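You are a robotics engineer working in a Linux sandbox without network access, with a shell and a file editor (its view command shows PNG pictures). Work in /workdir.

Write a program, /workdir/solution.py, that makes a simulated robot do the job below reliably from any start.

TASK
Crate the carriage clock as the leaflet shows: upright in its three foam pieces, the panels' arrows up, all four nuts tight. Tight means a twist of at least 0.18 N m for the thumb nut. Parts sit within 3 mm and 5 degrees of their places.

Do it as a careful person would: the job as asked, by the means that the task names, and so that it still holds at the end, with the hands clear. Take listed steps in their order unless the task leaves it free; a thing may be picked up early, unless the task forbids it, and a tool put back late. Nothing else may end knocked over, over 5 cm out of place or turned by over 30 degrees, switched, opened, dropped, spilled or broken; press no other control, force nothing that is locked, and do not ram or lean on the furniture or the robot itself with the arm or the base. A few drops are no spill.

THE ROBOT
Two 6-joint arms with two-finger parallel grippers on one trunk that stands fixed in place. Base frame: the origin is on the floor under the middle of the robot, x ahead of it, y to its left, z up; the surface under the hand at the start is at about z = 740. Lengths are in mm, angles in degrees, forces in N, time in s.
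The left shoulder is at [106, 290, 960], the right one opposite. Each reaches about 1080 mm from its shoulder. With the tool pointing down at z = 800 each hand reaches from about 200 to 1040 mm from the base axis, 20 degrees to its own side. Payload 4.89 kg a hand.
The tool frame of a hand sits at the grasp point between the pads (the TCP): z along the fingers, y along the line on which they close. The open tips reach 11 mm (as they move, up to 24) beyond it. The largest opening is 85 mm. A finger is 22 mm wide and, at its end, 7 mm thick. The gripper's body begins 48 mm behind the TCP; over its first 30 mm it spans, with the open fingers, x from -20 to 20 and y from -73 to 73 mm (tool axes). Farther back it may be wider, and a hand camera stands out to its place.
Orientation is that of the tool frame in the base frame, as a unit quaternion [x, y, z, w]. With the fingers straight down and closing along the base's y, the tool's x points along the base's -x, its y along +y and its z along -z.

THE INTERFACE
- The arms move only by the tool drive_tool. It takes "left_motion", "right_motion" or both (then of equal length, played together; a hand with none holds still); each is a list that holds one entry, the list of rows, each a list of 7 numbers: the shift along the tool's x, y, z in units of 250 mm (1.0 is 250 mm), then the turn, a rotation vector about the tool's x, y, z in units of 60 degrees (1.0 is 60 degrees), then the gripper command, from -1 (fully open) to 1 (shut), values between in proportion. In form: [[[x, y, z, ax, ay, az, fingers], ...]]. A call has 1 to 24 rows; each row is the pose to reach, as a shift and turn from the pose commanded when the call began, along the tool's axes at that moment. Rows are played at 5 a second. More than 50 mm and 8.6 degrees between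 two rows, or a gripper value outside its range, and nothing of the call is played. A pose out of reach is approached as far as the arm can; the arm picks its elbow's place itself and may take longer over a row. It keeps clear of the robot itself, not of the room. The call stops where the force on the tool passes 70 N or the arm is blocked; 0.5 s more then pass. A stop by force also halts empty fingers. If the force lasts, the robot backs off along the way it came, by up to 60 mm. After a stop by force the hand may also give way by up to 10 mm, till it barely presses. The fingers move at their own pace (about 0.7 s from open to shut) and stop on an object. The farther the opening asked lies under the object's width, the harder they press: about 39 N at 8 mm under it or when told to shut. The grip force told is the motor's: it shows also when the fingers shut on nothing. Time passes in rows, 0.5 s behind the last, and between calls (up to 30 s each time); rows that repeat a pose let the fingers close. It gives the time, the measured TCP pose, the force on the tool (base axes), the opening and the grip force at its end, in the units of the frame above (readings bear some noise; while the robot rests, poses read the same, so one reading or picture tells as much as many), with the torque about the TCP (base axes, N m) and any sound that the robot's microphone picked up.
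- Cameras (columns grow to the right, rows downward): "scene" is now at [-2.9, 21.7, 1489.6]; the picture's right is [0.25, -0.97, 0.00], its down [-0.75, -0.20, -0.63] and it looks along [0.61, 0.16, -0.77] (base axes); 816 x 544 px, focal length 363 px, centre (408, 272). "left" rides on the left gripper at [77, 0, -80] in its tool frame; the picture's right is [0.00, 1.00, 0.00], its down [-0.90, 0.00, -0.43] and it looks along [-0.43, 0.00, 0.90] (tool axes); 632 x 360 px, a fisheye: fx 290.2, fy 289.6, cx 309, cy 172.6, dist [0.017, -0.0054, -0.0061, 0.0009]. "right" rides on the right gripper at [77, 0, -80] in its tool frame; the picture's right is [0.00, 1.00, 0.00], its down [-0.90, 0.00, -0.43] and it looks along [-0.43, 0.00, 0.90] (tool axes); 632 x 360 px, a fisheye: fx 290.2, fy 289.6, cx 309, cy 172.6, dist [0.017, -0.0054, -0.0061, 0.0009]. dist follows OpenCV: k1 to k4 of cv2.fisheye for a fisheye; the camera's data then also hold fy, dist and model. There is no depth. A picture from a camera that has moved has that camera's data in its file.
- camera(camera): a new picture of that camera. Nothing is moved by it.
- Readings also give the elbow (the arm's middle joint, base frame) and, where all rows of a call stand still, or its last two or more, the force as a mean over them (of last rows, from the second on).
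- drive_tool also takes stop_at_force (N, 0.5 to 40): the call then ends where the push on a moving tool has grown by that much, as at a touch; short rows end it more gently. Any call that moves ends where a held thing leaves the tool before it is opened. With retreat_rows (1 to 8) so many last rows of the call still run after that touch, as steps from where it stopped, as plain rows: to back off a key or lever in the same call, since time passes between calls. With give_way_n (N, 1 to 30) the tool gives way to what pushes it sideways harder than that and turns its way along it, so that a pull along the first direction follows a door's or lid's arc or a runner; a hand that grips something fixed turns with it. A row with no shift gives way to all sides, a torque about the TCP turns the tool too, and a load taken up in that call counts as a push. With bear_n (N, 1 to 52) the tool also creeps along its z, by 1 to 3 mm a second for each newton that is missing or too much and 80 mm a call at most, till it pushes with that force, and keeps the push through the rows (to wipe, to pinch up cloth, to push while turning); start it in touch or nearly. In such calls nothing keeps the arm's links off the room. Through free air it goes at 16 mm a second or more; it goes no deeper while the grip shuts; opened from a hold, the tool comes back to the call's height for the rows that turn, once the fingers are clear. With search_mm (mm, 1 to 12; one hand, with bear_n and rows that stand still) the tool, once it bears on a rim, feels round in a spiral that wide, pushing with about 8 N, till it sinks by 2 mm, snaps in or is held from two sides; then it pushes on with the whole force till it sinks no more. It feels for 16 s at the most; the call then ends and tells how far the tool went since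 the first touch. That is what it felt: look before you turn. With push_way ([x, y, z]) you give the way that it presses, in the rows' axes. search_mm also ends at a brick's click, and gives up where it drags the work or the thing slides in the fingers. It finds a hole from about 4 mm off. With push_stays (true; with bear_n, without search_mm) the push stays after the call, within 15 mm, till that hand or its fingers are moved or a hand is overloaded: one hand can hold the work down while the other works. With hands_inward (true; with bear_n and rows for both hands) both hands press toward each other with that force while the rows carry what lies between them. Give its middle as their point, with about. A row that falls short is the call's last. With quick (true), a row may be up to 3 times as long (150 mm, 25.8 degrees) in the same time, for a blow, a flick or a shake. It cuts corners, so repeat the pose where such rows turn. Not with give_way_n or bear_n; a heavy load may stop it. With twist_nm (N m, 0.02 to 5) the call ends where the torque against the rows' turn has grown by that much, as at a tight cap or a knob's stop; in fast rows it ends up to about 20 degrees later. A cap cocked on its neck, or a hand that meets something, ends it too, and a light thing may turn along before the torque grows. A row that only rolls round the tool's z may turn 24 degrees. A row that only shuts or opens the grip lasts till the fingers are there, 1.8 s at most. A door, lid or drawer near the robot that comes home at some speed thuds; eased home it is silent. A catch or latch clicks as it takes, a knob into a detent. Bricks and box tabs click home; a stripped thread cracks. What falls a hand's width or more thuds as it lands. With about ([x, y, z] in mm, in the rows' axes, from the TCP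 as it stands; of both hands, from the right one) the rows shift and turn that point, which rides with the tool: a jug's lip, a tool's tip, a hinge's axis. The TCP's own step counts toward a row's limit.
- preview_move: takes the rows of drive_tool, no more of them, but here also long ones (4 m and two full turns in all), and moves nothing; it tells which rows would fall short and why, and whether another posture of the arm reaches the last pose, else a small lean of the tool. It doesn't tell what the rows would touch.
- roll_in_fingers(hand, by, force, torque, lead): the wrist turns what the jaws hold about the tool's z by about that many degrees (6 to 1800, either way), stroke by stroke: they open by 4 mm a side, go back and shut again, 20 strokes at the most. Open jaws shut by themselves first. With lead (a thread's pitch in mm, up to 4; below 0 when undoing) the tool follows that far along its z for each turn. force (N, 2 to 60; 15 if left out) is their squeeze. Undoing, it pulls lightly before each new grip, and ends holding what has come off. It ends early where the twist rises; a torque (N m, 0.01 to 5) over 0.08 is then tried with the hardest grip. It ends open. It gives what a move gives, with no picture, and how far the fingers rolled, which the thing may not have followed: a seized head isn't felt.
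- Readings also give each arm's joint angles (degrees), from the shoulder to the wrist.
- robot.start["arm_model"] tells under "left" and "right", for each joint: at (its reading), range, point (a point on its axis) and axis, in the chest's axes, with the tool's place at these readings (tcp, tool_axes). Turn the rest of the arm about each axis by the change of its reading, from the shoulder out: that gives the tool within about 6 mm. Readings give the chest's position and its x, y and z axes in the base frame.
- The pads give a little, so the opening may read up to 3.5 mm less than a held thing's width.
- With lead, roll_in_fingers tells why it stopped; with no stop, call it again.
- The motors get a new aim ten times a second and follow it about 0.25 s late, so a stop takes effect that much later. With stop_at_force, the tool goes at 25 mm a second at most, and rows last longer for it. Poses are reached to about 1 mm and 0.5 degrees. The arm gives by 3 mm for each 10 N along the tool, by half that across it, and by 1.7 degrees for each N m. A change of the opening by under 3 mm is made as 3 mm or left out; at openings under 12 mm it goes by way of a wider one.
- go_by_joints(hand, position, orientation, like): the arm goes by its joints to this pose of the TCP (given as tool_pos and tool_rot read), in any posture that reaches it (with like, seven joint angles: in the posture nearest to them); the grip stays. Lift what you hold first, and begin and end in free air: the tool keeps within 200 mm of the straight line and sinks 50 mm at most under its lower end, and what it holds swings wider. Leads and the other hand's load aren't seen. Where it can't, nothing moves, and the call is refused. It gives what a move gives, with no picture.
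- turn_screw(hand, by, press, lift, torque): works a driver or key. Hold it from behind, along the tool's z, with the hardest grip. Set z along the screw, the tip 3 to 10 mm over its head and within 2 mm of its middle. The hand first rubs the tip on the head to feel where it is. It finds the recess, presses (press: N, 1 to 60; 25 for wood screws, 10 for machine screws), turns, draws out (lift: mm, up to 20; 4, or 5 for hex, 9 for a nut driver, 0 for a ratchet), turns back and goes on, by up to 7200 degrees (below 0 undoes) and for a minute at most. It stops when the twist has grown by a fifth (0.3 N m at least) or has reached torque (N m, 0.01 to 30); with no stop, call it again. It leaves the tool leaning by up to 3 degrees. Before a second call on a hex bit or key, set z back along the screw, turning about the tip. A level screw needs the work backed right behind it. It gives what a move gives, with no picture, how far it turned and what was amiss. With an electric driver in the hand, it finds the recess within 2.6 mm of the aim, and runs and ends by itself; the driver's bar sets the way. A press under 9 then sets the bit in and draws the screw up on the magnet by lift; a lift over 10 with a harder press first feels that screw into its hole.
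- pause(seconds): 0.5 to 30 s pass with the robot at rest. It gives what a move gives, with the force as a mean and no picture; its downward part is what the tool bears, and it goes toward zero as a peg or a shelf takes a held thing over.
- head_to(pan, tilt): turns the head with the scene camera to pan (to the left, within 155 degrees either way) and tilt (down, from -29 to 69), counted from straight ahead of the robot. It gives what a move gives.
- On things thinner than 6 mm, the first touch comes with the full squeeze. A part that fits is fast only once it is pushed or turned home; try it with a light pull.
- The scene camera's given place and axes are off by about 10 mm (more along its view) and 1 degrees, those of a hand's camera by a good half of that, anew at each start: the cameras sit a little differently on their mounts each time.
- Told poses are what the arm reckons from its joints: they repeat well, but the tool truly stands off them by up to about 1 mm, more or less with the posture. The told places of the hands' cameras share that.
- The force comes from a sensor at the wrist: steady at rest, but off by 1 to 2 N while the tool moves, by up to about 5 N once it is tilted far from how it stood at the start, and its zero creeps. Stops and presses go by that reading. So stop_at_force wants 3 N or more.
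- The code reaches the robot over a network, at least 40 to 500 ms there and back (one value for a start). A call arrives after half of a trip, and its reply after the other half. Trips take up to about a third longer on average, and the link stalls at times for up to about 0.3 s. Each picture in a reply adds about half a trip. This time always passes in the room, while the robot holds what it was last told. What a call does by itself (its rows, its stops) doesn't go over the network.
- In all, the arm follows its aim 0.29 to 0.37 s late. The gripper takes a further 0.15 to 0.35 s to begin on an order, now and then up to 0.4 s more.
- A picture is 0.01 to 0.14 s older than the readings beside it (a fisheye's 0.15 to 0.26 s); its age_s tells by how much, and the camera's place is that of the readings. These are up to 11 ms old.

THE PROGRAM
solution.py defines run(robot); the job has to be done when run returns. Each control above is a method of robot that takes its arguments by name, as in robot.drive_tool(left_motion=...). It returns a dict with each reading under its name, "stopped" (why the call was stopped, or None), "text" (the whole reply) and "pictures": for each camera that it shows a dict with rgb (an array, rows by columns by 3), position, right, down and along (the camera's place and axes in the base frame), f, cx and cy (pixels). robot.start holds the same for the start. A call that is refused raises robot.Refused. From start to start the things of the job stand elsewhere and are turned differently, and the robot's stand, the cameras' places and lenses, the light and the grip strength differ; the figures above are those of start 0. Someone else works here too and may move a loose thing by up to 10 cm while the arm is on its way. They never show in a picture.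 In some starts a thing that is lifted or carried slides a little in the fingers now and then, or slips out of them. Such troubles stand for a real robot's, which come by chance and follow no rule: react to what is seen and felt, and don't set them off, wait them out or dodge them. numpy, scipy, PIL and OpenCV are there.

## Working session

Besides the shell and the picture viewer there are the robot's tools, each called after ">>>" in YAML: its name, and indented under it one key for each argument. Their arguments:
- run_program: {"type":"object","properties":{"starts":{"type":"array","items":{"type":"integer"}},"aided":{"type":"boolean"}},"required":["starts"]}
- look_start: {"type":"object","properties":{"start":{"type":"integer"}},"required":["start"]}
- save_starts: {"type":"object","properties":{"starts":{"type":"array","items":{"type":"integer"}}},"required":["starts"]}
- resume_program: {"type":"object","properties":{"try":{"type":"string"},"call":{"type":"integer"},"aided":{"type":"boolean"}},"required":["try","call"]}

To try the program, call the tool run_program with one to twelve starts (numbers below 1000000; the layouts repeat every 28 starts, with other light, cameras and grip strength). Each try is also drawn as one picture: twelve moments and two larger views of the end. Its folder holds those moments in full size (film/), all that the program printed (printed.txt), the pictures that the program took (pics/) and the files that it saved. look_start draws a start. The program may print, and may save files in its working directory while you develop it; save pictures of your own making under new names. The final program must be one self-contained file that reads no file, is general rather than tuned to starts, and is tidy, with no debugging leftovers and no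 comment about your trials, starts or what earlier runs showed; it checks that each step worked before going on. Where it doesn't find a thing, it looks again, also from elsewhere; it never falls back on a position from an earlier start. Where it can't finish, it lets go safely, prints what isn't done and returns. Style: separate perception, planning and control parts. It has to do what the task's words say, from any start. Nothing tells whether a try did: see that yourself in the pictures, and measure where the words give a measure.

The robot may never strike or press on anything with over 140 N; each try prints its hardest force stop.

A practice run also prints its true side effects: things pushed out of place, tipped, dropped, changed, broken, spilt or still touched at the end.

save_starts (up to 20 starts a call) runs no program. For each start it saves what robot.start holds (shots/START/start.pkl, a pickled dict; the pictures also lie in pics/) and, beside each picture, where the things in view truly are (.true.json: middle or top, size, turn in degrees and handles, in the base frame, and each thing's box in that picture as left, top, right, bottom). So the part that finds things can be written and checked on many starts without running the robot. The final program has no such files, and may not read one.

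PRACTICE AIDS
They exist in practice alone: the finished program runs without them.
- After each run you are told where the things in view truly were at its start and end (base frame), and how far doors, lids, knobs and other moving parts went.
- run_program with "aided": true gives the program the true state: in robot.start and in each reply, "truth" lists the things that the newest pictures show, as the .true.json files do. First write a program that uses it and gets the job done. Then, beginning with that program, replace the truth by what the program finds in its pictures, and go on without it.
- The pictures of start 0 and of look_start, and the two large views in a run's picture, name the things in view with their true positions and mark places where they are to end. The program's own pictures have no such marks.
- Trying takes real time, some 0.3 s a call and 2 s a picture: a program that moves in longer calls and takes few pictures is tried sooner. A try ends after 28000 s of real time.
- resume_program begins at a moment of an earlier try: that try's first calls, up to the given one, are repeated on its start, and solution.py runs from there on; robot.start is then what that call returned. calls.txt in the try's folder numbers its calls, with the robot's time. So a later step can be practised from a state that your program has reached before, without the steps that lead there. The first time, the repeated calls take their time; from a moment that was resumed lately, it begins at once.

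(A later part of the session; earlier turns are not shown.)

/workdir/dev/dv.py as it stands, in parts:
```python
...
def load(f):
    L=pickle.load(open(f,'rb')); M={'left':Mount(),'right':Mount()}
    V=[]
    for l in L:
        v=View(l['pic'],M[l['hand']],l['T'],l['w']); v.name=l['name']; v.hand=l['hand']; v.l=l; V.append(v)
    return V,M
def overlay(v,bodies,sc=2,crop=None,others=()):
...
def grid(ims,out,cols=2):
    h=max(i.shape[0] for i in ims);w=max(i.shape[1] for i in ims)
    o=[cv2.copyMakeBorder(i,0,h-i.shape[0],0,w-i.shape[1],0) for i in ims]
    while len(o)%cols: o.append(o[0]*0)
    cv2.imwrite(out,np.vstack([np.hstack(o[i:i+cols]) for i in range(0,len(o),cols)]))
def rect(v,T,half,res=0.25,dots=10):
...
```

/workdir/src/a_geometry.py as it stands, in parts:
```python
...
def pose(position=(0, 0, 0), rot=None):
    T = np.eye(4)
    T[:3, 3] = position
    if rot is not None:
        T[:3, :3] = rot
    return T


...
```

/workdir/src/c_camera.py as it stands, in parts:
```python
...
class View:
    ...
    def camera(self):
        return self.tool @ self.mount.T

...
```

View /tmp/a.png

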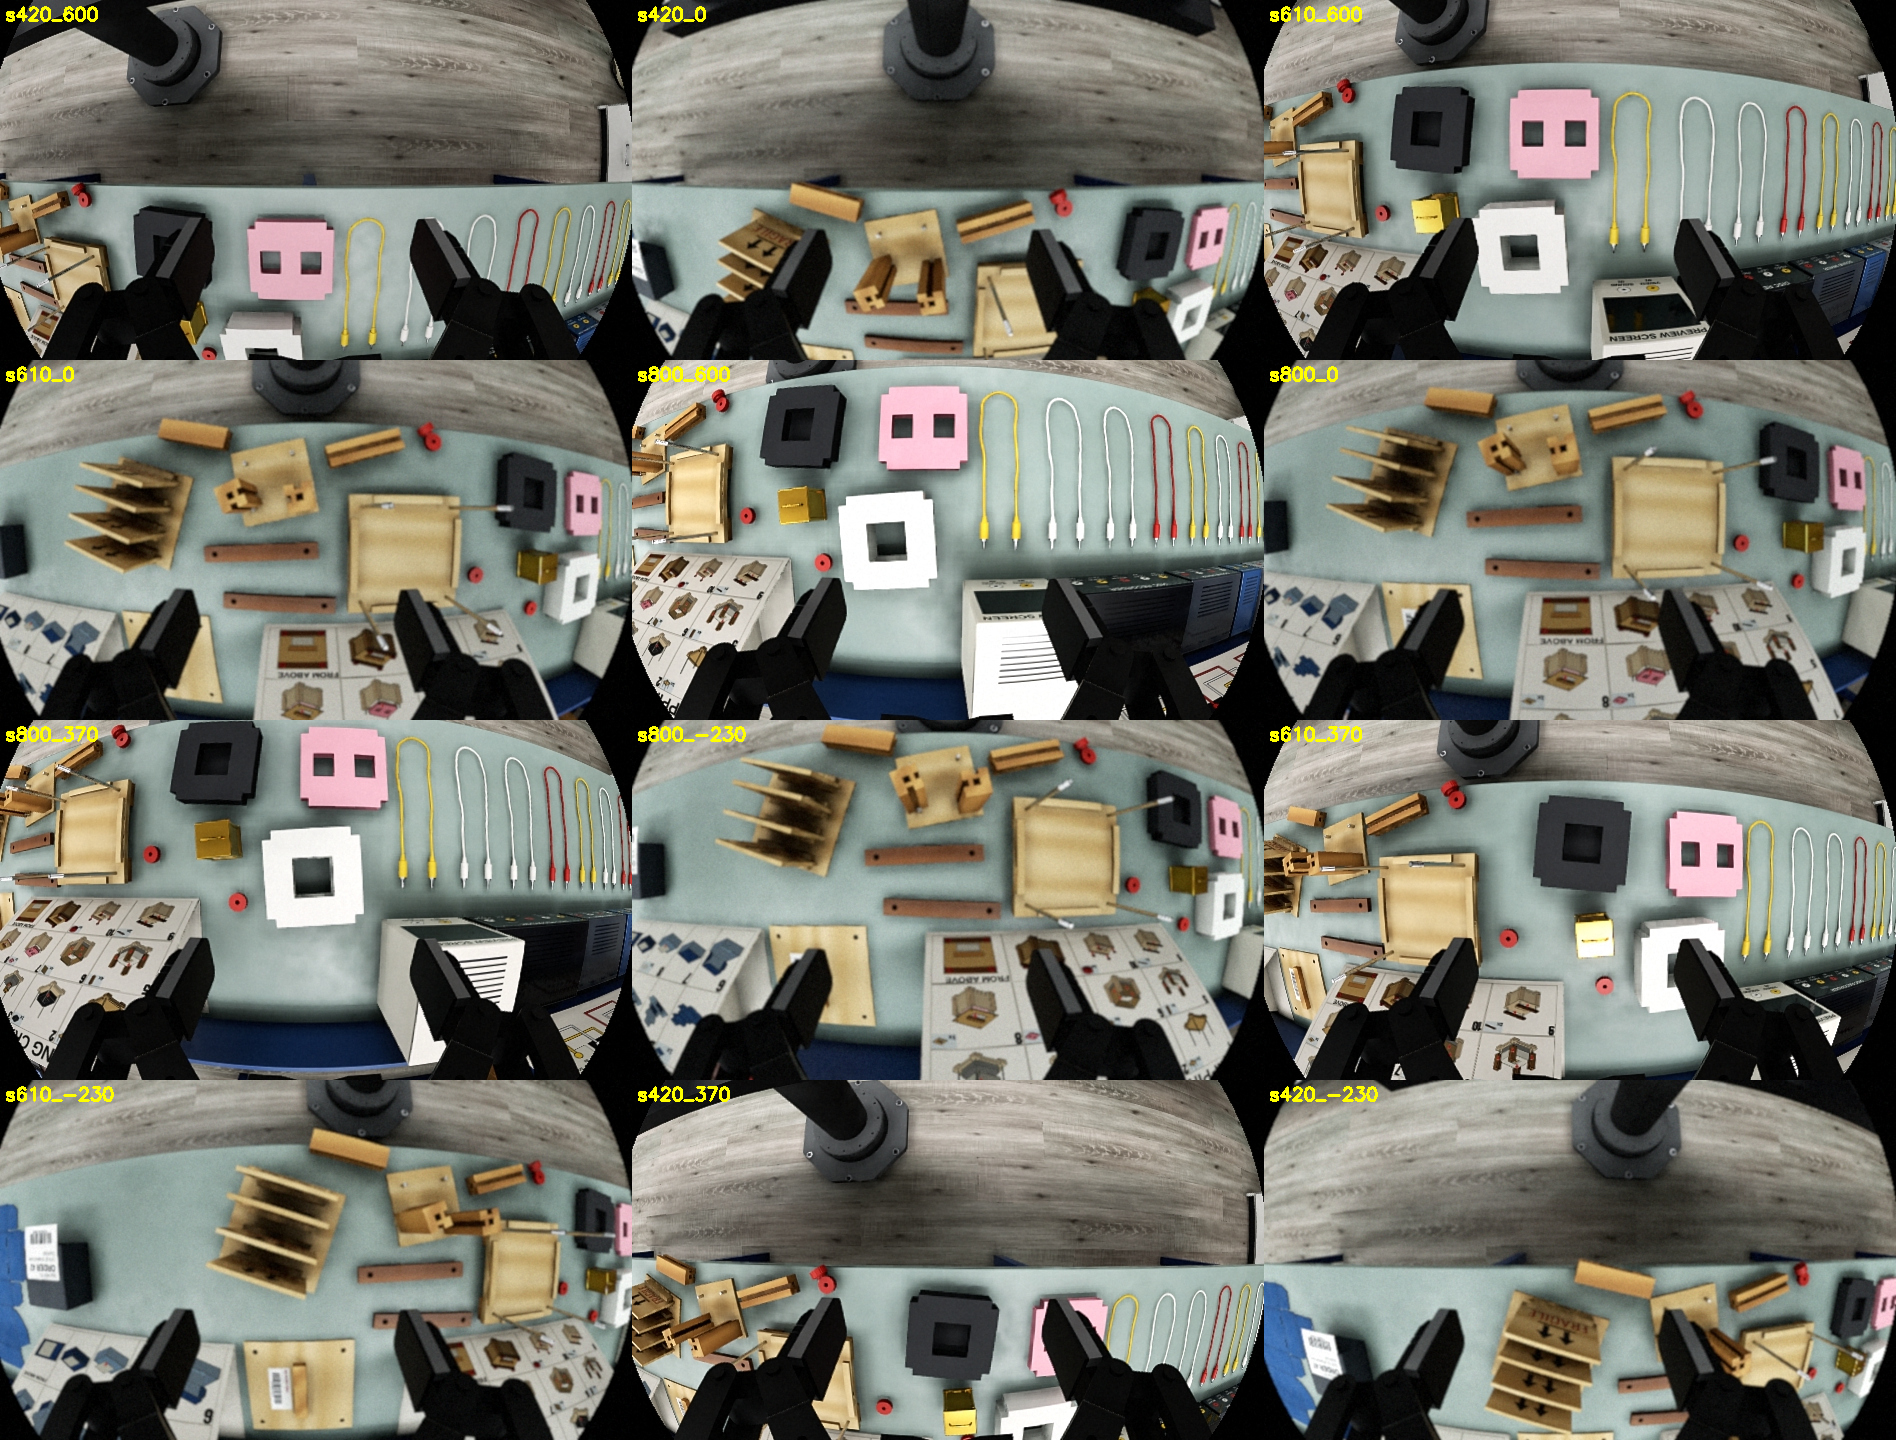

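```bash
cd /workdir; cat > /tmp/v2.py <<'E'
from dv import *
s=pickle.load(open('shots/0/start.pkl','rb'))
print(s.keys())
for h in ('left','right'):
    print(json.dumps(s['arm_model'][h]))
print([k for k in s['arm_model']])
print(s['text'][:1500])
V,M=load('runs/004_start11/log.pkl')
print([(v.name,v.hand) for v in V])
E
dev/py /tmp/v2.py
```

```text
dict_keys(['stopped', 'text', 't', 'left_tool_pos', 'left_tool_rot', 'left_force', 'left_ft_torque', 'left_grip_width', 'left_finger_force', 'left_joint angles', 'left_elbow', 'right_tool_pos', 'right_tool_rot', 'right_force', 'right_ft_torque', 'right_grip_width', 'right_finger_force', 'right_joint angles', 'right_elbow', 'chest position', 'chest axes', 'head pan, tilt', 'pictures', 'arm_model'])
{"at": [-19.48, -4.14, 0.0, 103.74, 99.63, 89.99, -19.47], "range": [[-170.0, 170.0], [-95.0, 112.0], [0.0, 0.0], [2.0, 164.0], [-66.0, 273.0], [-170.0, 170.0], [-175.0, 175.0]], "point": [[60.0, 420.0, 0.0], [106.0, 289.9, 0.0], [106.0, 289.9, 0.0], [33.4, 403.2, 423.9], [397.8, 532.1, 358.5], [440.1, 412.4, 358.5], [534.5, 445.7, 258.6]], "axis": [[0.0, 0.0, -1.0], [-0.3335, 0.9427, 0.0], [0.0, 0.0, 0.0], [-0.3335, 0.9427, 0.0], [0.3335, -0.9427, 0.0], [0.9427, 0.3335, 0.0006], [-0.0006, 0.0, 1.0]], "slides": [false, false, false, false, false, false, false], "tcp": [534.6, 445.7, 116.5], "tool_axes": [[-1.0, -0.0002, -0.0006], [-0.0002, 1.0, 0.0], [0.0006, 0.0, -1.0]]}
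{"at": [19.49, 12.49, 0.0, 93.97, 106.46, 89.99, 19.46], "range": [[-170.0, 170.0], [-95.0, 112.0], [0.0, 0.0], [2.0, 164.0], [-66.0, 273.0], [-170.0, 170.0], [-175.0, 175.0]], "point": [[60.0, -420.0, 0.0], [14.0, -289.9, 0.0], [14.0, -289.9, 0.0], [144.3, -382.7, 414.9], [498.7, -257.3, 303.9], [456.3, -137.6, 303.9], [550.6, -104.2, 203.9]], "axis": [[0.0, 0.0, 1.0], [-0.3337, 0.9427, 0.0], [0.0, 0.0, 0.0], [-0.3337, 0.9427, 0.0], [0.3337, -0.9427, 0.0], [-0.9427, -0.3337, 0.0], [-0.0001, 0.0001, -1.0]], "slides": [false, false, false, false, false, false, false], "tcp": [550.6, -104.2, 61.8], "tool_axes": [[-1.0, -0.0005, 0.0001], [-0.0005, 1.0, 0.0001], [-0.0001, 0.0001, -1.0]]}
['left', 'right']
t: 0.0
left_tool_pos: [534.6, 445.7, 1076.6]
left_tool_rot: [0.0, 1.0, 0.0, 0.0]
left_force: [0.0, 0.0, 0.0]
left_ft_torque: [0.0, 0.0, 0.0]
left_grip_width: 85.1
left_finger_force: 0.0
left_joint angles: [-19.5, -4.1, 0.0, 103.7, 99.6, 90.0, -19.5]
left_elbow: [32.9, 402.9, 1384.1]
right_tool_pos: [550.5, -104.1, 1021.9]
right_tool_rot: [0.0, 1.0, 0.0, 0.0]
right_force: [0.0, 0.0, 0.0]
right_ft_torque: [0.0, 0.0, 0.0]
right_grip_width: 85.1
right_finger_force: 0.0
right_joint angles: [19.5, 12.5, 0.0, 94.0, 106.5, 90.0, 19.5]
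right_elbow: [144.1, -383.1, 1374.9]
chest position: [0.0, 0.1, 960.1]
chest axes: [[1.0, 0.0, 0.0], [0.0, 1.0, 0.0], [0.0, 0.0, 1.0]]
head pan, tilt: [14.6, 50.7]
[('b0', 'left'), ('b1', 'left'), ('b2', 'left'), ('b3', 'left'), ('b4', 'left'), ('b5', 'left'), ('b6', 'left'), ('b7', 'left'), ('b8', 'left'), ('b9', 'left'), ('b10', 'left'), ('b11', 'left'), ('in', 'left'), ('g-1.00', 'left'), ('g-0.75', 'left'), ('g-0.50', 'left'), ('g-0.25', 'left'), ('g0.00', 'left'), ('g0.25', 'left'), ('g0.50', 'left'), ('g0.75', 'left'), ('g1.00', 'left'), ('hand0', 'right'), ('hand1', 'right'), ('hand2', 'right'), ('hand3', 'right'), ('hand4', 'right')]
```

```bash
cd /workdir; cat > /tmp/v3.py <<'E'
from dv import *
V,M=load('runs/004_start11/log.pkl')
H=[v for v in V if v.name.startswith('hand')]
print(H[0].l.keys())
for v in H: print(v.name,v.camera[:3,3],v.camera[:3,2], {k:np.round(x[:3,3]) for k,x in v.l.items() if isinstance(x,np.ndarray)})
print(V[21].tool)
grid([overlay(v,[],1.5) for v in H[:4]],'/tmp/a.png',2)
E
dev/py /tmp/v3.py; grep -n "hand" runs/004_start11/printed.txt | tail; tail -22 runs/004_start11/printed.txt | cut -c1-150
```

```text
dict_keys(['name', 'hand', 'pic', 'T', 'truth', 'w'])
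hand0 [ 500.67 -110.5  1173.66] [-0.    0.94 -0.34] {'T': array([ 500.,    0., 1171.])}
hand1 [ 500.64 -110.5  1173.59] [-0.    0.94 -0.34] {'T': array([ 500.,    0., 1171.]), 'TL': array([ 500.,  200., 1000.])}
hand2 [ 500.74 -110.6  1173.49] [-0.    0.94 -0.34] {'T': array([ 500.,    0., 1171.]), 'TL': array([ 500.,  200., 1000.])}
hand3 [ 500.74 -110.6  1173.59] [-0.    0.94 -0.34] {'T': array([ 500.,    0., 1171.]), 'TL': array([ 500.,  200., 1000.])}
hand4 [ 500.74 -110.6  1173.51] [-0.    0.94 -0.34] {'T': array([ 500.,    0., 1171.]), 'TL': array([ 499.,  200., 1000.])}
[[ -1.    -0.    -0.   624.5 ]
 [ -0.     1.     0.01  45.9 ]
 [  0.     0.01  -1.   849.8 ]
 [  0.     0.     0.     1.  ]]
go left [625.   42.4 997.6] err [ 0.2  -0.35  0.35] [ 0.24 -0.14  0.03] F [-1.0, 0.6, -0.1] w 85.2 None t 31.8
go left [625.  -67.7 942.6] err [-0.3  -0.16 -0.09] [-0.24  0.2   0.04] F [0.2, -1.0, -0.3] w 85.2 None t 34.3
go left [555.3 -24.7 928.4] err [0.12 0.22 0.46] [-0.14 -0.26  0.17] F [0.3, -1.4, 0.0] w 85.2 None t 37.0
go left [ 585.   45. 1000.] err [ 0.1  0.4 -0.7] [ 0.57 -0.11  0.11] F [-0.1, -0.7, 0.4] w 85.2 None t 39.6
go left [625.  45. 850.] err [-0.4  0.8 -0.4] [-0.34  0.23  0.  ] F [-0.4, -0.2, -0.1] w 85.2 None t 41.3
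go left [624.6  45.8 849.6] err [-0.1  0.1  0.2] [ 0.   -0.11 -0.  ] F [-0.1, 0.1, -0.1] w 85.2 None t 43.8
go left [624.5  45.9 849.8] err [0. 0. 0.] [ 0. -0. -0.] F [-0.2, 0.1, 0.0] w 74.5 None t 46.8
go left [624.5  45.9 849.8] err [0. 0. 0.] [ 0. -0. -0.] F [-0.3, 0.2, -0.3] w 64.5 None t 49.7
go left [624.5  45.9 849.8] err [0. 0. 0.] [ 0. -0. -0.] F [-0.5, 0.4, -0.1] w 53.2 None t 52.4
go left [624.5  45.9 849.8] err [0. 0. 0.] [ 0. -0. -0.] F [-0.3, 0.0, 0.0] w 42.5 None t 55.3
go left [624.5  45.9 849.8] err [0. 0. 0.] [ 0. -0. -0.] F [-0.3, 0.2, 0.0] w 32.0 None t 58.1
go left [624.5  45.9 849.8] err [0. 0. 0.] [ 0. -0. -0.] F [-0.5, 0.3, 0.0] w 21.2 None t 61.0
go left [624.5  45.9 849.8] err [0. 0. 0.] [ 0. -0. -0.] F [-0.6, 0.4, -0.1] w 10.0 None t 63.9
go left [624.5  45.9 849.8] err [0. 0. 0.] [ 0. -0. -0.] F [-0.3, 0.3, -0.3] w 0.0 None t 66.7
go left [ 625.   45. 1000.] err [ 0.  -0.4  0.3] [0. 0. 0.] F [-0.2, 1.0, 0.1] w 84.8 None t 68.8
go left [ 500.  200. 1000.] err [-0.6  0.2 -0.5] [ 0.08  0.24 -0.32] F [0.4, -0.3, -0.7] w 84.8 None t 72.1
go right [ 480. -150. 1060.] err [-0.4  0.   0. ] [0.23 0.   0.  ] F [0.1, -0.6, 0.3] w 85.2 None t 74.6
go right [5.00e+02 9.00e-01 1.17e+03] err [ 0.4  -0.42  0.91] [-0.06 -0.22 -0.15] F [-0.4, 2.2, -0.4] w 85.2 None t 78.3
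go left [ 500.  200. 1000.] err [-0.1  0.  -0.2] [-0.34  0.34  0.11] F [0.3, -0.3, -0.1] w 84.8 None t 81.9
go left [ 500.  200. 1000.] err [ 0.4 -0.2  0.1] [0.08 0.08 0.08] F [0.1, 0.0, -0.1] w 84.8 None t 85.6
go left [ 500.  200. 1000.] err [ 0.5 -0.1  0.3] [0.08 0.08 0.08] F [0.0, 0.6, -0.7] w 30.5 None t 87.8
go left [ 500.  200. 1000.] err [-0.6 -0.3  0.3] [0.08 0.08 0.08] F [0.4, 0.3, -0.3] w 0.0 None t 90.1
```

View /tmp/a.png

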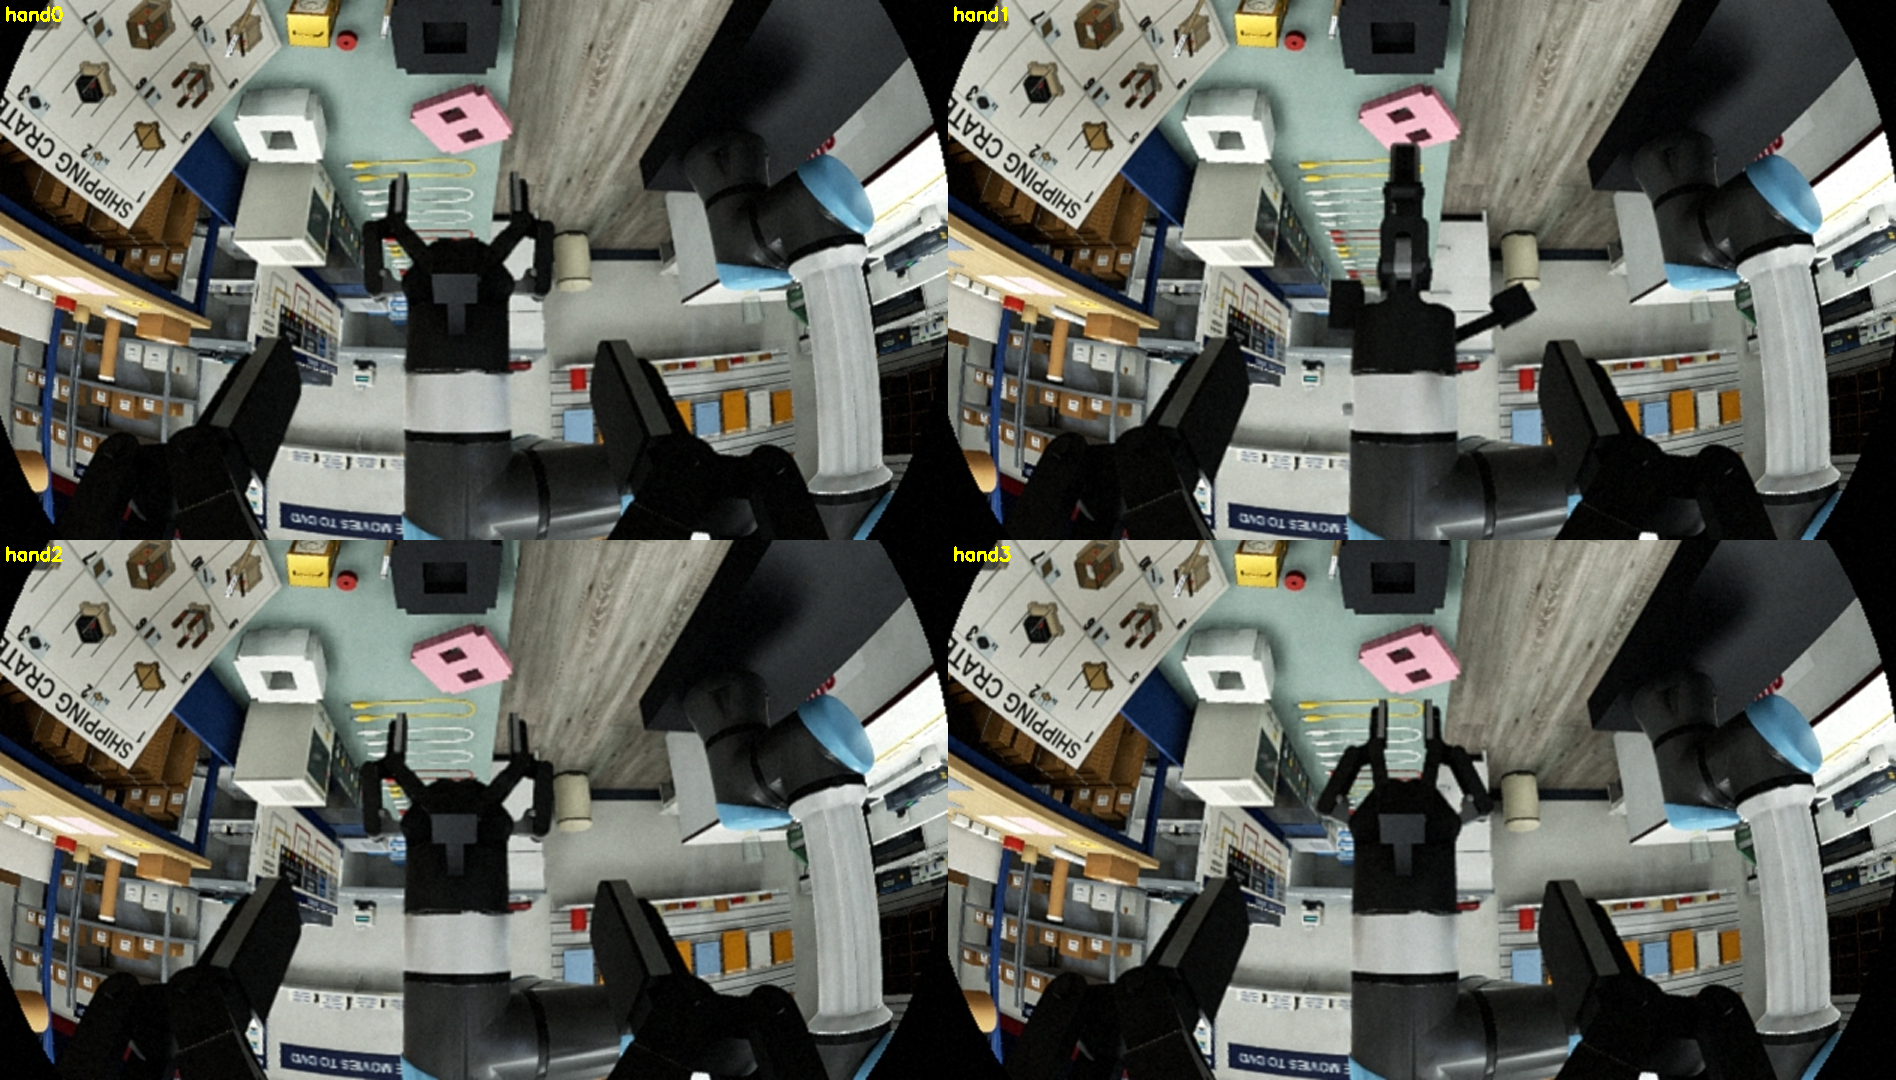

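```bash
cd /workdir; cat > /tmp/v3.py <<'E'
from dv import *
V,M=load('runs/004_start11/log.pkl')
H=[v for v in V if v.name.startswith('hand')]
ims=[]
for v in H[1:5]:
    TL=v.l['TL']
    # plane facing camera
    a=0 if abs(TL[0,0])>.7 else 1
    R=np.column_stack([TL[:3,a],-TL[:3,2],np.cross(TL[:3,a],-TL[:3,2])])
    T=pose(TL[:3,3]-60*TL[:3,2],R)
    im=rect(v,T,110,0.25,10)
    im=(255*(im/255.)**0.5).astype(np.uint8)
    ims.append(im)
grid(ims,'/tmp/a.png',2)
E
dev/py /tmp/v3.py
```

```text
(no output)
```

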